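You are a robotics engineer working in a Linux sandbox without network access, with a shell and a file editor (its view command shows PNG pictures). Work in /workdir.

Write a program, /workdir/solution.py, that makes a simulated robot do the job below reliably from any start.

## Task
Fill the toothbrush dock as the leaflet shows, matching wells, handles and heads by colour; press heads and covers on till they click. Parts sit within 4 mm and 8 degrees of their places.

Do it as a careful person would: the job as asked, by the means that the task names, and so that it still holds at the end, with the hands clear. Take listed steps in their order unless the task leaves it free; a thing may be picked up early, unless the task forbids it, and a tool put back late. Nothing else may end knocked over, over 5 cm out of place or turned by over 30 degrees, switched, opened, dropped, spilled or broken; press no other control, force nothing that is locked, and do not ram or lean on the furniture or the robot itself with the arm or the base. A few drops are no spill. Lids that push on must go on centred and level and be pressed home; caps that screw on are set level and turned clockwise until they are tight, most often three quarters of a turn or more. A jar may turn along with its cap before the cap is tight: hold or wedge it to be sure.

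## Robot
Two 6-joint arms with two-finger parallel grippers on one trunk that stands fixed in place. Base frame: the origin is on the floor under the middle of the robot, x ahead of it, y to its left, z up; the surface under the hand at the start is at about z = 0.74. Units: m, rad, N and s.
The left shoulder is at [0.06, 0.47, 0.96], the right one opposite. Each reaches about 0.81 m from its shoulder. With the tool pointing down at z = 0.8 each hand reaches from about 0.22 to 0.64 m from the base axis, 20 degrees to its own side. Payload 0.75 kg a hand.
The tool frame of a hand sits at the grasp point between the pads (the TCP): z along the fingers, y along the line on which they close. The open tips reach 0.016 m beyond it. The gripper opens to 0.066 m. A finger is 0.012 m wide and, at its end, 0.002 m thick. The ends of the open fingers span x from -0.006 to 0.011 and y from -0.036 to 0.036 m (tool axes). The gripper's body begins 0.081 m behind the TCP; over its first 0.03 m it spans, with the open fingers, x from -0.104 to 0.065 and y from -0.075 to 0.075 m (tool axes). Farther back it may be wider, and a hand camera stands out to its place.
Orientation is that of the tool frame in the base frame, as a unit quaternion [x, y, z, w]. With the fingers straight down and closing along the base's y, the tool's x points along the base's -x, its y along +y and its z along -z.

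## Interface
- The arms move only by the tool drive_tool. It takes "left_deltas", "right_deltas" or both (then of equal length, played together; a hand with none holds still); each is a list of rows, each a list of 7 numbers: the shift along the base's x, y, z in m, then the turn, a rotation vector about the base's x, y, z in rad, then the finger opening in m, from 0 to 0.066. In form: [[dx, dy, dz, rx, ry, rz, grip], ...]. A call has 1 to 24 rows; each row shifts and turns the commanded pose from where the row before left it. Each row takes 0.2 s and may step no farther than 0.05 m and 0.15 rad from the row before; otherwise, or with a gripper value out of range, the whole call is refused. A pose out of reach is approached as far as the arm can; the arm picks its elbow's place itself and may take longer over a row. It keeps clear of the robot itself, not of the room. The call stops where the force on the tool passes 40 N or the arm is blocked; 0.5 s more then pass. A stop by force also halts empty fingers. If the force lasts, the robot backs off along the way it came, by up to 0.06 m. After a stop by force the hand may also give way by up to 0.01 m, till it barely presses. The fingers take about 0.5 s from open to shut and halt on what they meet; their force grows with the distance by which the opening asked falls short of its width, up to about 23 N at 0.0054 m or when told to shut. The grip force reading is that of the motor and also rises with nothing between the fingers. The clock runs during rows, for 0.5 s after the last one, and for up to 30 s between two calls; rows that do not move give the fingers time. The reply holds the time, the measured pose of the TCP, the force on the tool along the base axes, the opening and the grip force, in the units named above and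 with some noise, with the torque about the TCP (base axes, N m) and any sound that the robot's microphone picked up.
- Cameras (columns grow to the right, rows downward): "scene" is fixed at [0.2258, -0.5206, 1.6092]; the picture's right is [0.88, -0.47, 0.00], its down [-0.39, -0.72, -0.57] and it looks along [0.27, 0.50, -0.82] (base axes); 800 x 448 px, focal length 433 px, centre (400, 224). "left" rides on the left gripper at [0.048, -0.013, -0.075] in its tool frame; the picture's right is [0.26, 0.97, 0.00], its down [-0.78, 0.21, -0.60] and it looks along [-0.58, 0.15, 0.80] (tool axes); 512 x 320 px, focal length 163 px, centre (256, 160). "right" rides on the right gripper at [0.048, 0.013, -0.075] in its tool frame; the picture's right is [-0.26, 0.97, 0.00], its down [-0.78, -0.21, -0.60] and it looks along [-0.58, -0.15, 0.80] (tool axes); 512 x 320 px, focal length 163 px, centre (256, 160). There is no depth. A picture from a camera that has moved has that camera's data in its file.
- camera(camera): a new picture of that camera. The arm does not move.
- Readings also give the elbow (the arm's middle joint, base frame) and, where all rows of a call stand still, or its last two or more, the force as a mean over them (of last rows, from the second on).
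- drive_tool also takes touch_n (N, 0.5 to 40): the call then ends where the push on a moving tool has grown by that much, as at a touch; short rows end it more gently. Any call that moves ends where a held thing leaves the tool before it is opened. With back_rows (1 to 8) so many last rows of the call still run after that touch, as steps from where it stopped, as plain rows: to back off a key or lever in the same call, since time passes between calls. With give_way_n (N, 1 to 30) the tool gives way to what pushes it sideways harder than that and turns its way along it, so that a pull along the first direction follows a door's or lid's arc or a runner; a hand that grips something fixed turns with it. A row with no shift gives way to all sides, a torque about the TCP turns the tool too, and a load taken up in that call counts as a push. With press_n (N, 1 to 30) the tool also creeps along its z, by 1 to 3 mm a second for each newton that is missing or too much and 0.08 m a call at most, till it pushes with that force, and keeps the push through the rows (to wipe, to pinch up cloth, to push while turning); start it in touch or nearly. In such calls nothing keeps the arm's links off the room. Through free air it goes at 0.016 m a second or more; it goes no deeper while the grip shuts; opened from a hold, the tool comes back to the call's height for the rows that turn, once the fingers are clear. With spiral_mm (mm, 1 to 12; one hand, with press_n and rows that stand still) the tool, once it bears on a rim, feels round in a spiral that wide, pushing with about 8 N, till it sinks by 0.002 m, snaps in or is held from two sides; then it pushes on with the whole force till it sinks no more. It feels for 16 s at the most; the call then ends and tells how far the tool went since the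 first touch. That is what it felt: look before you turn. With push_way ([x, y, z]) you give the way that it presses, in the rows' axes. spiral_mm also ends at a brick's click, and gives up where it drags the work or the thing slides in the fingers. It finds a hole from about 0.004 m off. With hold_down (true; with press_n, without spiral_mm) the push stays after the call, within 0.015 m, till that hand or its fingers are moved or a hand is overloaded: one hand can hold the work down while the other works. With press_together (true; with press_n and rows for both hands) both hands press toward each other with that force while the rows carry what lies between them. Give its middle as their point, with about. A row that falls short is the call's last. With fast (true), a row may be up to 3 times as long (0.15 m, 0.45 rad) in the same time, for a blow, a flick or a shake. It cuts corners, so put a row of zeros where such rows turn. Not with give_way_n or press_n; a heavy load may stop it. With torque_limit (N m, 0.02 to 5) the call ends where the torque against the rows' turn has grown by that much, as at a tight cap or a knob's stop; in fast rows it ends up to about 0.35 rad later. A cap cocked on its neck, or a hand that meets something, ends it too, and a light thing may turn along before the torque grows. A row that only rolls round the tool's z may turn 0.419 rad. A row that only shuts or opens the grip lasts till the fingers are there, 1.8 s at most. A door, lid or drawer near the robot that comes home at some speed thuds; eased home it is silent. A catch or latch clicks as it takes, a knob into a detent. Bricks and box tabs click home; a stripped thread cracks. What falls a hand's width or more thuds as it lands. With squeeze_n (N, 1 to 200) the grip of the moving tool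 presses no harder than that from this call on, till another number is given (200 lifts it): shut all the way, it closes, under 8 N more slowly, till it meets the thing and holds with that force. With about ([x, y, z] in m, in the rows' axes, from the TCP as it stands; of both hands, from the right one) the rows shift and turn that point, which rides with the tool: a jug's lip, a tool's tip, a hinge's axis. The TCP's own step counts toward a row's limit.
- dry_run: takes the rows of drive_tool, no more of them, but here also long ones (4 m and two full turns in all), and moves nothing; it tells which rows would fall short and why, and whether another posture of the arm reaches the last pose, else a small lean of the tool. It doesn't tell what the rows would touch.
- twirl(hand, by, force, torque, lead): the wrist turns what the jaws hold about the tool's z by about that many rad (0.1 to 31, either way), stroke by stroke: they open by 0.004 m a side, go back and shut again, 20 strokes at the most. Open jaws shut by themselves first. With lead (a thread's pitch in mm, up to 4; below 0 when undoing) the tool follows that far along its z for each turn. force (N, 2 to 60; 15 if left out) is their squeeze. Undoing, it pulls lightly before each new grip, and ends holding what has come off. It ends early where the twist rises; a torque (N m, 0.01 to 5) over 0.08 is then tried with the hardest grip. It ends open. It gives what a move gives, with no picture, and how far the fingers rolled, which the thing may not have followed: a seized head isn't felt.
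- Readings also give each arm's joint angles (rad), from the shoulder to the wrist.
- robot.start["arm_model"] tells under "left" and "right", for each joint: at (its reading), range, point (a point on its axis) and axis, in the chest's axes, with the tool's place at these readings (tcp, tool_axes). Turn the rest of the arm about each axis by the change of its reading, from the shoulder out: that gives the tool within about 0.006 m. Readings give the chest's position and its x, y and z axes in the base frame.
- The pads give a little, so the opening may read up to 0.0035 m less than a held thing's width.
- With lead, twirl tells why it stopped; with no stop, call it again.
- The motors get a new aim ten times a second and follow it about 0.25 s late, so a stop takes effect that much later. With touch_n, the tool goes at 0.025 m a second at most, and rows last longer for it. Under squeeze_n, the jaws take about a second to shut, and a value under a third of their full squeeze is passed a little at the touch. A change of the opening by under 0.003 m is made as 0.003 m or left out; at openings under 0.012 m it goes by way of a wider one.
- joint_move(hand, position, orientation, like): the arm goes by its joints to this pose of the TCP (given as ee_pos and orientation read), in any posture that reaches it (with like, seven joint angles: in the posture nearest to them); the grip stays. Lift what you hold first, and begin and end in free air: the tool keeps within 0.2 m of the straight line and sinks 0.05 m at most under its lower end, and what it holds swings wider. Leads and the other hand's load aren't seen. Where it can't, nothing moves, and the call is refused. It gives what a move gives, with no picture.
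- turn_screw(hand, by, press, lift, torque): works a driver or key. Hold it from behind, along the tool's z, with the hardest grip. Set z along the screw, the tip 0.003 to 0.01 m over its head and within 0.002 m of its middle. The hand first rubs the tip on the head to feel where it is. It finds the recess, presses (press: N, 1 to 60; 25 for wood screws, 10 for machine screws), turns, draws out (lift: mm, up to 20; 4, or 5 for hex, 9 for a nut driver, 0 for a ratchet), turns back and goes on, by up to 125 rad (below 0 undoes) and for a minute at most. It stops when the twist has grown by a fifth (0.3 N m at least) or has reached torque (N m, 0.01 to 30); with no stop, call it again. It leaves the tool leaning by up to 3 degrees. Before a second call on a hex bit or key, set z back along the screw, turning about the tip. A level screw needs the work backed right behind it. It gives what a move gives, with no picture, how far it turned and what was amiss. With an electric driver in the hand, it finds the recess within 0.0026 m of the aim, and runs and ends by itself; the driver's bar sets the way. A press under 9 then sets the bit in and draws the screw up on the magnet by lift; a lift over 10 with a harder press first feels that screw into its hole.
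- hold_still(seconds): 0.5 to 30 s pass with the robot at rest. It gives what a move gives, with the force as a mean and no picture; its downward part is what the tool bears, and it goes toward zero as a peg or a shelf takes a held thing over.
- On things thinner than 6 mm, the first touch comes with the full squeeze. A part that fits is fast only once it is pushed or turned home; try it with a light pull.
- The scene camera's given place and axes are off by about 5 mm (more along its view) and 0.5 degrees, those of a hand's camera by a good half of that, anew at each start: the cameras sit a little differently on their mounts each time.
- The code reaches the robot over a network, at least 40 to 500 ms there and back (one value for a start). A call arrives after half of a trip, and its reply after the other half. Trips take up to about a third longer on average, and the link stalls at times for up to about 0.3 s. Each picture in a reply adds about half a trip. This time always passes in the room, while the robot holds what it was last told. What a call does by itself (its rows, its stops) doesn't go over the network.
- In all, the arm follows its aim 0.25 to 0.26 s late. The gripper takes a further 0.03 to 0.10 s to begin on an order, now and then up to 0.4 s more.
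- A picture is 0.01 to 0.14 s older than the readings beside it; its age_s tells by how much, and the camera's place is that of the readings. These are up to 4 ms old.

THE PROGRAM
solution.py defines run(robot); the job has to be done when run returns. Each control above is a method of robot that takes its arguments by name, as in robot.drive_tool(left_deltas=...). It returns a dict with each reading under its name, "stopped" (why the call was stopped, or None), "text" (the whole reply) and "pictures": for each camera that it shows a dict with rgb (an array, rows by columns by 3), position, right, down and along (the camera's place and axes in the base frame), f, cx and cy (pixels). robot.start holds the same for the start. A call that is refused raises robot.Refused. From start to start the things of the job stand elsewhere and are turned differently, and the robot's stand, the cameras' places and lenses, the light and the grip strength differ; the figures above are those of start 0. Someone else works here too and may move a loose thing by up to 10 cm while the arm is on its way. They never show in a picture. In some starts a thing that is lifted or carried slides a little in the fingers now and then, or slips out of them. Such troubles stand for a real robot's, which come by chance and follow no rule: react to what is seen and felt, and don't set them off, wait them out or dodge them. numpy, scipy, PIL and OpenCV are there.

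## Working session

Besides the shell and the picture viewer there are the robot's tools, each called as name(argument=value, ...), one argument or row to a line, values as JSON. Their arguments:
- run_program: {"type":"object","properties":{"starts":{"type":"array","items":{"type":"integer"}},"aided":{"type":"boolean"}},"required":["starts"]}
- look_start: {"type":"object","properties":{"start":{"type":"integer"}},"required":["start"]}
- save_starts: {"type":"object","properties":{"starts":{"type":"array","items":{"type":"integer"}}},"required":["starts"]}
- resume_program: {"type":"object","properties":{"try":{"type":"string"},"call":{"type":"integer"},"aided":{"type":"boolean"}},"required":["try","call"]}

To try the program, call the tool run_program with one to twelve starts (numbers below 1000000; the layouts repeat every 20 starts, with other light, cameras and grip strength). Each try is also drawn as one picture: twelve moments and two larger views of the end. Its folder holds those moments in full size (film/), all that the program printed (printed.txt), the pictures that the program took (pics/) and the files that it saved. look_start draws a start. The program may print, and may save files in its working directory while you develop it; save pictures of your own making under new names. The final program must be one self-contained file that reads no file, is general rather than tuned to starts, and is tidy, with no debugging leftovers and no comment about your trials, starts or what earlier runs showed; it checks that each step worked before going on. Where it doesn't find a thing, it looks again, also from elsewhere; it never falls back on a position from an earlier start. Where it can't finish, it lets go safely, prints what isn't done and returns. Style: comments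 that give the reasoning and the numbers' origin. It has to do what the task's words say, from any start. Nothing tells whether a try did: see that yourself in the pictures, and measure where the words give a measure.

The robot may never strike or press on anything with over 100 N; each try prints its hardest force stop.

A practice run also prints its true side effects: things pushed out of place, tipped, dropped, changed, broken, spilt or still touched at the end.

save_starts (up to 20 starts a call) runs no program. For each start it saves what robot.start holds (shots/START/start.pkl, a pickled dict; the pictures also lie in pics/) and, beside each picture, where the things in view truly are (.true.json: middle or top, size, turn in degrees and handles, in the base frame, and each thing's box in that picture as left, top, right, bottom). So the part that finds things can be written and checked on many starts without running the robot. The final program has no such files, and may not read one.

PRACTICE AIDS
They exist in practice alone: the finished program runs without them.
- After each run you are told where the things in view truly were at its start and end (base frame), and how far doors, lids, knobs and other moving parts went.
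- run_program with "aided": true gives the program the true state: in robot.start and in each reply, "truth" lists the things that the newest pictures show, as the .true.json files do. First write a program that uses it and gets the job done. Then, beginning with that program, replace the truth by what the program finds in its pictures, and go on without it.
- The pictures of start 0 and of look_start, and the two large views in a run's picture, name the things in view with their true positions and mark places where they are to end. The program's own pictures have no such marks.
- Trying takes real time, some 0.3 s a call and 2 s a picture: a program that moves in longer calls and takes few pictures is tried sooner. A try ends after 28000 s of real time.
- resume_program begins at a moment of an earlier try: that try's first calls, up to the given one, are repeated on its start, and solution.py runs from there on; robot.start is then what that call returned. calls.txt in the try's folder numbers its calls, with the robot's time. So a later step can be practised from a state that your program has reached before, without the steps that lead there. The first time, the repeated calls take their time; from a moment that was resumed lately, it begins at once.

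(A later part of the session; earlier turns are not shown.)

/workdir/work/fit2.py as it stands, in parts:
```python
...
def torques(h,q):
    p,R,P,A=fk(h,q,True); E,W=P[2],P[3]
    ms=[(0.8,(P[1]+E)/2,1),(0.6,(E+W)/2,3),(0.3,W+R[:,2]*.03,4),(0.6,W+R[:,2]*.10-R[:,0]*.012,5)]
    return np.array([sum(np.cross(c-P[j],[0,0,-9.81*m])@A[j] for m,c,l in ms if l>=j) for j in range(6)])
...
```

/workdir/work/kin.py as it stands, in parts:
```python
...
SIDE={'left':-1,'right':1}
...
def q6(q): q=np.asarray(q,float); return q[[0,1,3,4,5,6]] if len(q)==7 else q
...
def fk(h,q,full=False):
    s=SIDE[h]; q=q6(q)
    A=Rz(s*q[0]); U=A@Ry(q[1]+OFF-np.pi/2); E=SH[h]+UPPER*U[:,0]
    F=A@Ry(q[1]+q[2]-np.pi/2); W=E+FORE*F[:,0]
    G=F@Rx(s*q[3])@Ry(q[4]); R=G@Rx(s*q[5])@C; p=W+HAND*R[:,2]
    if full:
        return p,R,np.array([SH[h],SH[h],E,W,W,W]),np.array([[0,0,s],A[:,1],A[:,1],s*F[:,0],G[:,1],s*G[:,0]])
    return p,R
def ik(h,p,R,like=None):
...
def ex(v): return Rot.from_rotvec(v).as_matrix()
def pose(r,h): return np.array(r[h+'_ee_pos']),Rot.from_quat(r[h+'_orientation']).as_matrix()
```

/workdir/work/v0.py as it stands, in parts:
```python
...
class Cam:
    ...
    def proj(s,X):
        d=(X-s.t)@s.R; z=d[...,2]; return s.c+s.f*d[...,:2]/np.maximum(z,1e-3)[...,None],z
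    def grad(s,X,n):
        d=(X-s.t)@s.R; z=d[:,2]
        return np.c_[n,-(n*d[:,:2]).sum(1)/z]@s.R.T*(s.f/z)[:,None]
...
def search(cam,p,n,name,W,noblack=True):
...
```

View /workdir/work/z.png

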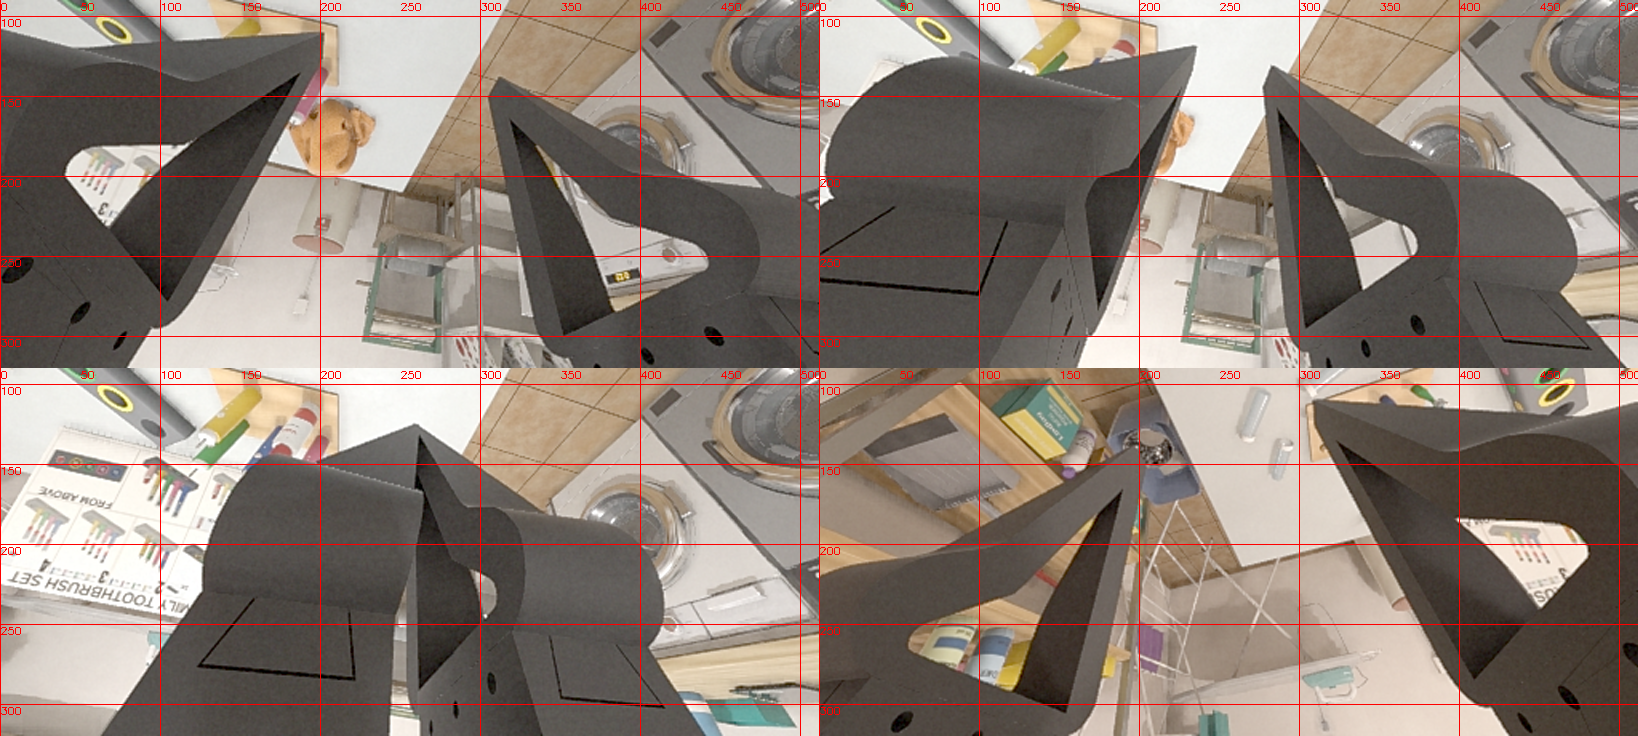

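```bash
cd /workdir/work && cat > fing.py <<'E'
from v0 import *
from scipy.optimize import least_squares
np.set_printoptions(precision=1,suppress=True,linewidth=200)
def toolcam(h,r,c):
    cam=Cam(c); s=SIDE[h]
    cam.t=np.array([.0484,.0130*s,-.0748]); al=np.array([-.5774,-.1535*s,.8019]); ri=np.array([-.2569*s,.9664,0]); al/=np.linalg.norm(al); ri-=al*(ri@al); ri/=np.linalg.norm(ri)
    cam.R=np.stack([ri,np.cross(al,ri),al],1); cam.t0,cam.R0=cam.t.copy(),cam.R.copy(); cam.w=r[h+'_width']; cam.h=h; return cam
groups=[];mt=[]
for s in range(20):
    d=pickle.load(open(f'../shots/{s}/start.pkl','rb'))
    for h in SIDE:
        p,R=pose(d,h); c=d['pictures'][h]; mt.append(np.r_[R.T@(c['position']-p),R.T@c['along'],R.T@c['right']]*[1,SIDE[h],1,1,SIDE[h],1,SIDE[h],1,1])
        if s not in(1,14): groups.append([toolcam(h,d,c)])
print(np.mean(mt,0).round(4).tolist())
for s in(1,14):
    log,_,_=pickle.load(open(f'../runs/005_start{s}/log.pkl','rb'))
    for h in SIDE: groups.append([toolcam(*l) for l in log[55:] if l[0]==h and l[1][h+'_width']>.01]+[toolcam(*l) for l in log[1:55:6] if l[0]==h])
cam=groups[-4][0]
def tri(a,b):
    f=lambda X:np.r_[cam.proj(X+[0,.033,0])[0]-a,cam.proj(X*[1,-1,1]-[0,.033,0])[0]-b]
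    return least_squares(f,[0,0,0]).x
P=np.array([tri(a,b) for a,b in(((312,138),(202,111)),((305,148),(201,128)),((338,290),(118,282)),((395,194),(60,118)))])
print(P*1e3)
V=np.array([P[0],P[1],P[2],P[0]+[0,.002,0],P[3]])
LINES=[(0,1,3,3),(1,2,12,0),(3,4,10,1)]
def pts(V,cam):
    out=[]
    for sg_ in(1,-1):
        W=(V+[0,cam.w/2,0])*[1,sg_,1]
        for a,b,n,o in LINES:
            t=np.linspace(.3,.7,n) if n==3 else np.linspace(.06,.75 if n==12 else .6,n)
            out.append((W[a]+np.outer(t,W[b]-W[a]),W[b]-W[a],W[4] if o!=1 else W[2]))
    return out
def meas(V,cam,W):
    M=[]
    for i,(X,T,inner) in enumerate(pts(V,cam)):
        p,z=cam.proj(X); t=cam.proj(X+T*.001)[0]-p; n=np.c_[-t[:,1],t[:,0]]; n/=np.linalg.norm(n,axis=1,keepdims=True); n*=-np.sign(((cam.proj(inner)[0]-p)*n).sum(1))[:,None]
        off,good=search(cam,p,n,'dark',W,False); good&=(p[:,1]<315)
        if cam.w<.03 and i==5-3*(cam.h=='right'): good[4:]=False
        M.append((good,n[good],(p*n).sum(1)[good]+off[good]))
    return M
E=np.zeros((len(groups),6)); PE=np.diag([1/.0025**2]*3+[1/.004**2]*3); V0=V.copy()
for W in(12,8,5,3,2,2,2):
    H=np.eye(15)/.003**2; b=(V-V0).ravel()/.003**2; loc=[];allr=[]
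    for gi,G in enumerate(groups):
        Js=[];As=[];rs=[]
        for c in G:
            c.t=c.t0+E[gi,:3]; c.R=ex(E[gi,3:])@c.R0; M=meas(V,c,W)
            f=lambda V:np.concatenate([x[0][m[0]] for x,m in zip(pts(V,c),M)])
            X=f(V); n=np.concatenate([m[1] for m in M]); d=np.concatenate([m[2] for m in M]); g=c.grad(X,n)
            rs.append((c.proj(X)[0]*n).sum(1)-d); Js.append(-np.c_[g,np.cross(X-c.t,g)]); As.append(np.stack([((f(V+np.eye(15)[i].reshape(5,3)*1e-4)-X)*g).sum(1)/1e-4 for i in range(15)],1))
        r,J,A=np.concatenate(rs),np.concatenate(Js),np.concatenate(As); w=1/(1+(r/(W/4))**2)/max(.4,W/5)**2
        Hc=np.linalg.inv(J.T@(J*w[:,None])+PE); B=A.T@(J*w[:,None]); bc=J.T@(w*r)+PE@E[gi]
        H+=A.T@(A*w[:,None])-B@Hc@B.T; b+=A.T@(w*r)-B@Hc@bc; loc.append((Hc,B,bc)); allr.append(r)
    dx=-np.linalg.solve(H,b); V=V+dx.reshape(5,3)
    for gi,(Hc,B,bc) in enumerate(loc): E[gi]-=Hc@(bc+B.T@dx)
    r=np.concatenate(allr); print(W,len(r),np.median(np.abs(r)).round(3),np.percentile(np.abs(r),90).round(3))
np.set_printoptions(precision=2)
print(V*1e3); print('mean',E.mean(0)*1e3,'sd',E.std(0)*1e3); print(E[-4:]*1e3); print(np.sqrt(np.diag(loc[3][0]))*1e3)
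# knuckle outline by back-projection from two widths
G=groups[-4]; ca,cb,cc=G[0],G[2],G[3]
pickle.dump((V,E[-4:]),open('fing.pkl','wb'))
E
python3 fing.py
```

```text
[0.0481, 0.0131, -0.0744, -0.5771, -0.1529, 0.8023, -0.2563, 0.9666, 0.0002]
[[  9.6   0.3  13.5]
 [ -0.3   0.3  14.7]
 [-23.4   7.1 -55.2]
 [ -2.8  57.6  -5.5]]
12 3284 2.495 7.4
8 3269 0.419 2.549
5 3221 0.203 1.388
3 3190 0.139 0.534
2 3172 0.106 0.323
2 3178 0.079 0.252
2 3180 0.077 0.245
[[  9.63   0.11  15.71]
 [ -1.47   0.04  15.65]
 [-26.56   6.96 -54.04]
 [  8.78   2.65  13.5 ]
 [ 15.25  19.1  -20.61]]
mean [-0.22  0.22  0.19 -0.17 -0.02 -0.2 ] sd [2.54 1.35 2.99 2.1  1.55 2.63]
[[-1.61  0.2   1.62  0.3   0.7  -0.93]
 [-2.34  0.5   3.65 -2.05 -3.26  1.77]
 [ 5.24  0.3  -6.13  0.55  0.85 -1.4 ]
 [ 0.27  1.17  3.37 -2.    0.95  3.39]]
[0.19 0.26 0.25 2.25 2.84 1.75]
```

```bash
cd /workdir
cd work && python3 -c "
import cv2,numpy as np
def cr(f,x0,y0,x1,y1,s):
    a=cv2.imread(f)[y0:y1,x0:x1]; a=(255*(a/255.)**.6).astype(np.uint8); return cv2.resize(a,(int((x1-x0)*s),int((y1-y0)*s)),interpolation=cv2.INTER_CUBIC)
A=[cr('../shots/2/pics/000_scene.png',400,0,600,200,2.6),cr('../shots/12/pics/000_scene.png',160,290,320,448,3.2),cr('../shots/13/pics/000_scene.png',190,20,350,180,3.2)]
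h=max(a.shape[0] for a in A); cv2.imwrite('z.png',np.hstack([np.pad(a,((0,h-a.shape[0]),(0,0),(0,0))) for a in A]))
"
```

```text
(no output)
```

View /workdir/work/z.png

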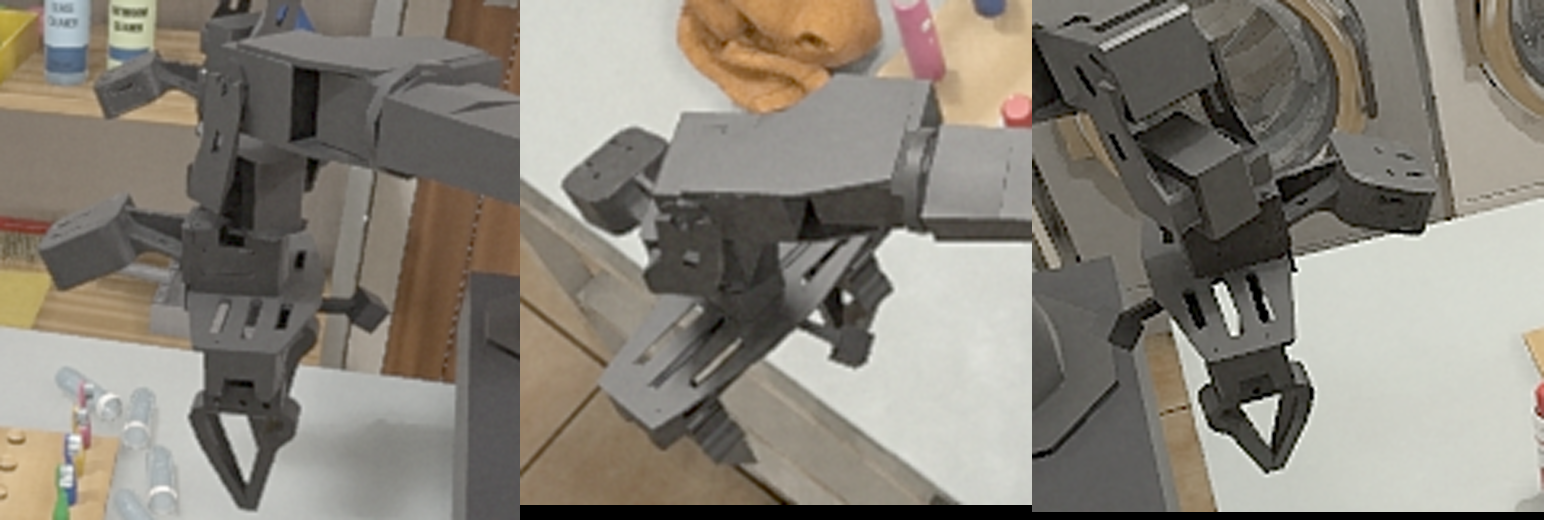

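```bash
cd /workdir
cd work && cat > a4.py <<'E'
from kin import *
import pickle,kin
np.set_printoptions(precision=4,suppress=True,linewidth=200)
for f in('../runs/004_start1/log.pkl','../runs/004_start2/log.pkl'):
  log=pickle.load(open(f,'rb'))
  for h in SIDE:
    T=[];D=[]
    for tag,cmd,r in log[1:]:
        q=q6(r[h+'_joint angles']); p,R,P,A=fk(h,q,True); J=np.r_[np.cross(A,p-P).T,A.T]
        T.append(J.T@np.r_[r[h+'_contact_force'],r[h+'_ft_torque']]); D.append(q-ik(h,*cmd[h]))
    T,D=np.array(T),np.array(D)
    print(h,[(np.polyfit(D[:,j],T[:,j],1).round(2).tolist(),round(np.corrcoef(D[:,j],T[:,j])[0,1],2)) for j in range(6)])
from scipy.optimize import least_squares
log,_,start=pickle.load(open('../runs/005_start1/log.pkl','rb'))
L=[(h,r,c) for h,r,c in log if h!='scene']
def f(x):
    kin.UPPER,kin.FORE,kin.HAND,kin.OFF=x[:4]; out=[]
    for h,r,c in L: out.append(kin.fk(h,r[h+'_joint angles'])[0]+x[4:7]-r[h+'_ee_pos'])
    return np.concatenate(out)
s=least_squares(f,[.3059,.3,.2,.1974,0,0,0]); print(s.x,s.fun.std())
M=[]
for h,r,c in L:
    p,R=pose(r,h); M.append(np.r_[R.T@(c['position']-p),R.T@c['along'],R.T@c['right']]*[1,SIDE[h],1,1,SIDE[h],1,SIDE[h],1,1])
print(np.mean(M,0),np.std(M,0))
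m=start['arm_model']['left']; P=np.array(m['point']); print(np.linalg.norm(P[3]-P[1]),np.linalg.norm(P[5]-P[3]),np.linalg.norm(P[5]-m['tcp']))
from fit2 import torques
print(torques('left',[.61,.03,2,0,.35,0]))
E
python3 a4.py
```

```text
left [([46.29, 0.05], np.float64(0.61)), ([20.54, -0.16], np.float64(0.38)), ([113.22, -1.05], np.float64(0.92)), ([-2.29, 0.01], np.float64(-0.25)), ([-44.26, 0.12], np.float64(-0.4)), ([0.86, 0.0], np.float64(0.28))]
right [([40.29, -0.04], np.float64(0.66)), ([18.83, -0.1], np.float64(0.35)), ([105.26, -0.77], np.float64(0.9)), ([-2.79, -0.01], np.float64(-0.38)), ([-43.15, 0.29], np.float64(-0.4)), ([1.09, -0.0], np.float64(0.38))]
left [([48.55, -0.01], np.float64(0.58)), ([18.58, -0.13], np.float64(0.31)), ([110.35, -0.88], np.float64(0.93)), ([-3.46, -0.0], np.float64(-0.33)), ([-50.65, 0.23], np.float64(-0.43)), ([1.48, 0.0], np.float64(0.4))]
right [([36.53, 0.02], np.float64(0.55)), ([21.09, -0.13], np.float64(0.37)), ([114.98, -0.87], np.float64(0.93)), ([-3.83, -0.0], np.float64(-0.37)), ([-71.29, 0.35], np.float64(-0.54)), ([1.9, -0.0], np.float64(0.52))]
[0.3058 0.3    0.1999 0.196  0.     0.     0.0002] 0.00029033086085034673
[ 0.048   0.0127 -0.0744 -0.5771 -0.1529  0.8022 -0.2559  0.9667  0.0006] [0.0004 0.0004 0.0004 0.0007 0.001  0.0005 0.0008 0.0002 0.0009]
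0.3059045766248031 0.3000155162654092 0.1997591299540524
[ 0.    4.96  3.68 -0.    0.52 -0.  ]
```

```bash
cd /workdir; ls; ls work; cat work/kin.py
```

```text
pics
runs
shots
solution.py
start0
work
__pycache__
a1.py
a2.py
a3.py
a4.py
fing.pkl
fing.py
fit0.py
fit1.py
fit2.py
fit3.py
kin.py
m0.png
m1.png
m2.png
m3.png
m4.png
mont.py
show.py
v0.py
z.png
import numpy as np
from scipy.spatial.transform import Rotation as Rot
UPPER,FORE,HAND=0.3059,0.300,0.200
SIDE={'left':-1,'right':1}
SH={'left':np.array([0.06,0.47,0.96]),'right':np.array([0.06,-0.47,0.96])}
OFF=0.1974
C=np.array([[0,0,1.],[0,1,0],[-1,0,0]])
def Rx(a): c,s=np.cos(a),np.sin(a); return np.array([[1,0,0],[0,c,-s],[0,s,c]])
def Ry(a): c,s=np.cos(a),np.sin(a); return np.array([[c,0,s],[0,1,0],[-s,0,c]])
def Rz(a): c,s=np.cos(a),np.sin(a); return np.array([[c,-s,0],[s,c,0],[0,0,1]])
def q6(q): q=np.asarray(q,float); return q[[0,1,3,4,5,6]] if len(q)==7 else q
def q7(q): return [float(x) for x in np.insert(q,2,0)]
def fk(h,q,full=False):
    s=SIDE[h]; q=q6(q)
    A=Rz(s*q[0]); U=A@Ry(q[1]+OFF-np.pi/2); E=SH[h]+UPPER*U[:,0]
    F=A@Ry(q[1]+q[2]-np.pi/2); W=E+FORE*F[:,0]
    G=F@Rx(s*q[3])@Ry(q[4]); R=G@Rx(s*q[5])@C; p=W+HAND*R[:,2]
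    if full:
        return p,R,np.array([SH[h],SH[h],E,W,W,W]),np.array([[0,0,s],A[:,1],A[:,1],s*F[:,0],G[:,1],s*G[:,0]])
    return p,R
def ik(h,p,R,like=None):
    s=SIDE[h]; d=p-HAND*R[:,2]-SH[h]; r=np.hypot(d[0],d[1]); L=np.linalg.norm(d)
    if L>=UPPER+FORE: return None
    bend=np.arccos((L*L-UPPER**2-FORE**2)/(2*UPPER*FORE))
    el=np.arctan2(d[2],r)+np.arctan2(FORE*np.sin(bend),UPPER+FORE*np.cos(bend))
    az=np.arctan2(d[1],d[0]); q1=np.pi/2-OFF-el; q2=bend+OFF
    M=(Rz(az)@Ry(q1+q2-np.pi/2)).T@R@C.T
    b=np.arccos(np.clip(M[0,0],-1,1)); a=np.arctan2(M[1,0],-M[2,0]); c=np.arctan2(M[0,1],M[0,2])
    w=lambda x:(x+np.pi)%(2*np.pi)-np.pi
    sols=[np.array([s*az,q1,q2,s*a,b,s*c]),np.array([s*az,q1,q2,w(s*a+np.pi),-b,w(s*c+np.pi)])]
    if like is None: return sols[0]
    return min(sols,key=lambda q:np.abs(q-q6(like)).sum())
def tool(az,tilt,roll=0):
    return Rz(np.radians(az))@Ry(-np.radians(tilt))@np.diag([-1.,1,-1])@Rz(np.radians(roll))
def quat(R): return [float(x) for x in Rot.from_matrix(R).as_quat()]
def rv(R): return Rot.from_matrix(R).as_rotvec()
def ex(v): return Rot.from_rotvec(v).as_matrix()
def pose(r,h): return np.array(r[h+'_ee_pos']),Rot.from_quat(r[h+'_orientation']).as_matrix()
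```

```bash
cd /workdir; cat work/v0.py; cat work/show.py; cat solution.py
```

```text
"""dev: contour fitting with free shapes"""
from kin import *
import cv2,pickle
COL=['blue','pink','green','yellow']
def feats(rgb):
    a=np.log(np.maximum(rgb,0)+0.04); return a[...,0]-a[...,1],a[...,2]-a[...,1],a.mean(-1)
def sg(x): return 1/(1+np.exp(-np.clip(x,-30,30)))
def cls(name,rgb):
    u,v,l=feats(rgb)
    if name=='blue': return sg((v-u-.45)/.06)*sg((v-.2)/.05)
    if name=='pink': return sg((u-.3)/.05)*sg((v-.02)/.04)
    if name=='green': return sg((-u-.22)/.05)*sg((-v-.12)/.05)
    if name=='yellow': return sg((-v-.5-np.maximum(u-.22,0)*3)/.06)*sg((u+.1)/.05)*sg((.45-u)/.04)
    if name=='red': return sg((u-.6)/.08)*sg((.12-v)/.04)*sg((v+.35)/.05)
    if name=='white': return sg((l+.7)/.1)*sg((.3-np.hypot(u-.08,v+.05))/.04)
    if name=='cover': return sg((v-u-.09)/.02)*sg((.5-v+u)/.05)*sg((l+.8)/.1)
    if name=='dark': return sg((-.6-l)/.1)*sg((.3-np.hypot(u,v))/.05)
    if name=='black': return sg((-1.35-l)/.1)*sg((.3-np.hypot(u,v))/.05)
    if name=='wood': return sg((u-.15)/.04)*sg((-v-.2)/.04)
class Cam:
    def __init__(s,c):
        s.R=np.stack([c['right'],c['down'],c['along']],1); u,_,vt=np.linalg.svd(s.R); s.R=u@vt
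        s.t=np.array(c['position']); s.f=c['f']; s.c=np.array([c['cx'],c['cy']])-0.5; s.raw=c['rgb']
        s.R0,s.t0=s.R.copy(),s.t.copy()
        g=np.mgrid[.3:.7:40j,-.5:.5:80j].reshape(2,-1).T; u,z=s.proj(np.c_[g,np.full(len(g),.74)])
        h,w=s.raw.shape[:2]; ok=(z>.02)&(u[:,0]>0)&(u[:,0]<w-1)&(u[:,1]>0)&(u[:,1]<h-1)
        px=s.raw[u[ok,1].astype(int),u[ok,0].astype(int)].astype(float)
        px=px[(px.min(1)>.72*px.max(1))&(px.min(1)>55)]
        if len(px)>10: px=px[px.sum(1)>=np.percentile(px.sum(1),40)]
        s.white=np.median(px,0) if len(px)>5 else np.array([170.,170,170])
        s.img=(s.raw/s.white).astype(np.float32)
    def proj(s,X):
        d=(X-s.t)@s.R; z=d[...,2]; return s.c+s.f*d[...,:2]/np.maximum(z,1e-3)[...,None],z
    def grad(s,X,n):
        d=(X-s.t)@s.R; z=d[:,2]
        return np.c_[n,-(n*d[:,:2]).sum(1)/z]@s.R.T*(s.f/z)[:,None]
def frame(a):
    x=np.cross([0,1,0] if abs(a[1])<.9 else [1,0,0],a); x/=np.linalg.norm(x); return np.stack([x,np.cross(a,x),a],1)
def circle(z,r,n,way):
    f=np.arange(n)*2*np.pi/n; e=np.c_[np.cos(f),np.sin(f),0*f]
    return e*r+[0,0,z],np.c_[-e[:,1],e[:,0],0*f],e*way[0]+[0,0,way[1]]
def sides(c,z0,r0,z1,r1,n):
    k=(r1-r0)/(z1-z0); rho=np.hypot(c[0],c[1]); x=(r0+k*(c[2]-z0))/rho
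    if abs(x)>=.98: return np.zeros((0,3)),np.zeros((0,3)),np.zeros((0,3))
    f=np.repeat(np.arctan2(c[1],c[0])+np.array([1,-1])*np.arccos(x),n); t=np.tile((np.arange(n)+.5)/n,2)
    e=np.c_[np.cos(f),np.sin(f),0*f]
    return e*(r0+t*(r1-r0))[:,None]+np.outer(z0+t*(z1-z0),[0,0,1]),e*k+[0,0,1],e
def hits(c,X,z0,r0,z1,r1,slack=3e-4):
    d=X-c; L=np.linalg.norm(d,axis=1); dz=np.where(np.abs(d[:,2])<1e-9,1e-9,d[:,2])
    ta,tb=(z0+slack-c[2])/dz,(z1-slack-c[2])/dz
    lo=np.maximum(np.minimum(ta,tb),0); hi=np.minimum(np.maximum(ta,tb),1-.0005/L)
    k=(r1-r0)/(z1-z0); rc=r0-slack+k*(c[2]-z0)
    A=d[:,0]**2+d[:,1]**2-(k*dz)**2; B=d[:,0]*c[0]+d[:,1]*c[1]-rc*k*dz; Cc=c[0]**2+c[1]**2-rc**2
    tm=np.clip(-B/np.where(A>1e-12,A,1e-12),lo,hi)
    f=lambda t:A*t*t+2*B*t+Cc
    return (hi>lo)&(np.minimum(np.minimum(f(lo),f(hi)),f(tm))<0)
def search(cam,p,n,name,W,noblack=True):
    s=np.arange(-W-3,W+3.01,.5); t=np.c_[-n[:,1],n[:,0]]
    prof=0
    for o in(-.8,0,.8):
        m=((p+o*t)[:,None]+s[None,:,None]*n[:,None]).astype(np.float32)
        prof=prof+cv2.remap(cam.img,m,None,cv2.INTER_CUBIC,borderMode=cv2.BORDER_REPLICATE)/3
    g=np.zeros(prof.shape[:2]); g[:,2:-2]=np.linalg.norm(prof[:,3:-1]+prof[:,4:]*.5-prof[:,1:-3]-prof[:,:-4]*.5,axis=2)
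    P=cls(name,prof); a=np.zeros_like(g); a[:,4:-4]=np.maximum(P[:,:-8],P[:,1:-7])*(1-np.minimum(P[:,8:],P[:,7:-1]))
    if noblack: a[:,4:-4]*=1-cls('black',prof)[:,8:]
    pk=np.zeros_like(g,bool); pk[:,1:-1]=(g[:,1:-1]>=g[:,:-2])&(g[:,1:-1]>g[:,2:])
    sc=pk*a*np.sqrt(g)*np.exp(-.5*(s/W)**2)*(np.abs(s)<=W); k=sc.argmax(1); i=np.arange(len(p)); k=np.clip(k,1,len(s)-2)
    den=g[i,k-1]-2*g[i,k]+g[i,k+1]; off=s[k]+.25*(g[i,k-1]-g[i,k+1])/np.minimum(den,-1e-9)
    return off,(a[i,k]>.35)&(sc[i,k]>0)
import json,sys
for s in range(20):
    th={}
    seen=[]
    for c in ['scene','left','right']:
        for t in json.load(open(f'shots/{s}/pics/000_{c}.true.json'))['things']:
            key=(t['name'],tuple(t['centre']))
            if key not in th: th[key]=t
    print('== start',s)
    for k in sorted(th):
        t=th[k]
        print('  ',t['name'].ljust(26),t['centre'],t['size'],'yaw',t['yaw'],'tilt',t['tilt'],t['foot_top_z'], {a:b for a,b in t.items() if a not in('name','centre','size','yaw','tilt','foot_top_z','box')} or '')
import sys; sys.path.insert(0,'/workdir/work')
from kin import *
import pickle
def run(robot):
    log=[]; rng=np.random.default_rng(int(robot.start['left_ee_pos'][0]*1e4)); last=[robot.start]
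    truth={}
    def cam(c):
        r=robot.camera(camera=c)
        for t in r['truth']: truth[(t['name'],tuple(t['centre']))]=t
        log.append((c,{k:v for k,v in last[0].items() if k not in('truth','pictures')},r['pictures'][c]))
    def jm(h,p,R):
        q=ik(h,np.array(p),R)
        if q is None or q[2]<0.5 or abs(q[5])>3 or abs(q[3])>3 or q[1]>1.15: return False
        try: last[0]=robot.joint_move(hand=h,position=list(map(float,p)),orientation=quat(R),like=q7(q))
        except robot.Refused as e: print(e,p,q); return False
        last[0]=robot.hold_still(seconds=0.5)
        return True
    park=lambda h:jm(h,[0.27,-0.5*SIDE[h],1.05],tool(0,10))
    park('left');park('right');cam('scene')
    for t in robot.start['truth']: truth[(t['name'],tuple(t['centre']))]=t
    dock=np.array([t['centre'] for t in truth.values() if 'dock' in t['name']][0])
    for h in SIDE:
        s=SIDE[h]; n=0
        while n<26:
            aim=dock+rng.uniform(-1,1,3)*[.05,.08,0] if n<18 else np.array([0.52,-0.27*s,0.78])+rng.uniform(-1,1,3)*[.05,.08,0]
            p=np.array([rng.uniform(.3,.58),aim[1]-s*rng.uniform(-.05,.22),rng.uniform(.96,1.03) if h=='left' or n%2 else rng.uniform(.89,.93)])
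            if h=='right' and p[1]>0.05: p[2]=max(p[2],.96)
            az=np.degrees(np.arctan2(*(p-SH[h])[1::-1]))+rng.uniform(-35,35)
            R=tool(az,rng.uniform(-5,55),rng.choice([0,0,0,rng.uniform(-170,170)]))
            c=p+R@[.048,0,-.075]; d=(aim-c)/np.linalg.norm(aim-c); dt=R.T@d
            if dt@[-.2,0,.98]<np.cos(np.radians(35)) or dt[0]<-0.35: continue
            if min((p+R@[x,y,-.081])[2] for x in(-.104,.065) for y in (-.075,.075))<p[2]-0.0: continue
            if jm(h,p,R): cam(h); n+=1
        if h=='left':
            if jm(h,[0.62,0.08,0.98],tool(-25,55)): cam(h)
            if jm(h,[0.66,0.06,0.97],tool(-30,60)): cam(h)
        park(h)
    for h in SIDE:
        for w in (0.066,0.04,0.028,0.014,0):
            last[0]=robot.drive_tool(**{h+'_deltas':[[0]*6+[w]]}); cam(h)
    pickle.dump((log,list(truth.values()),{k:v for k,v in robot.start.items()}),open('log.pkl','wb'))
```

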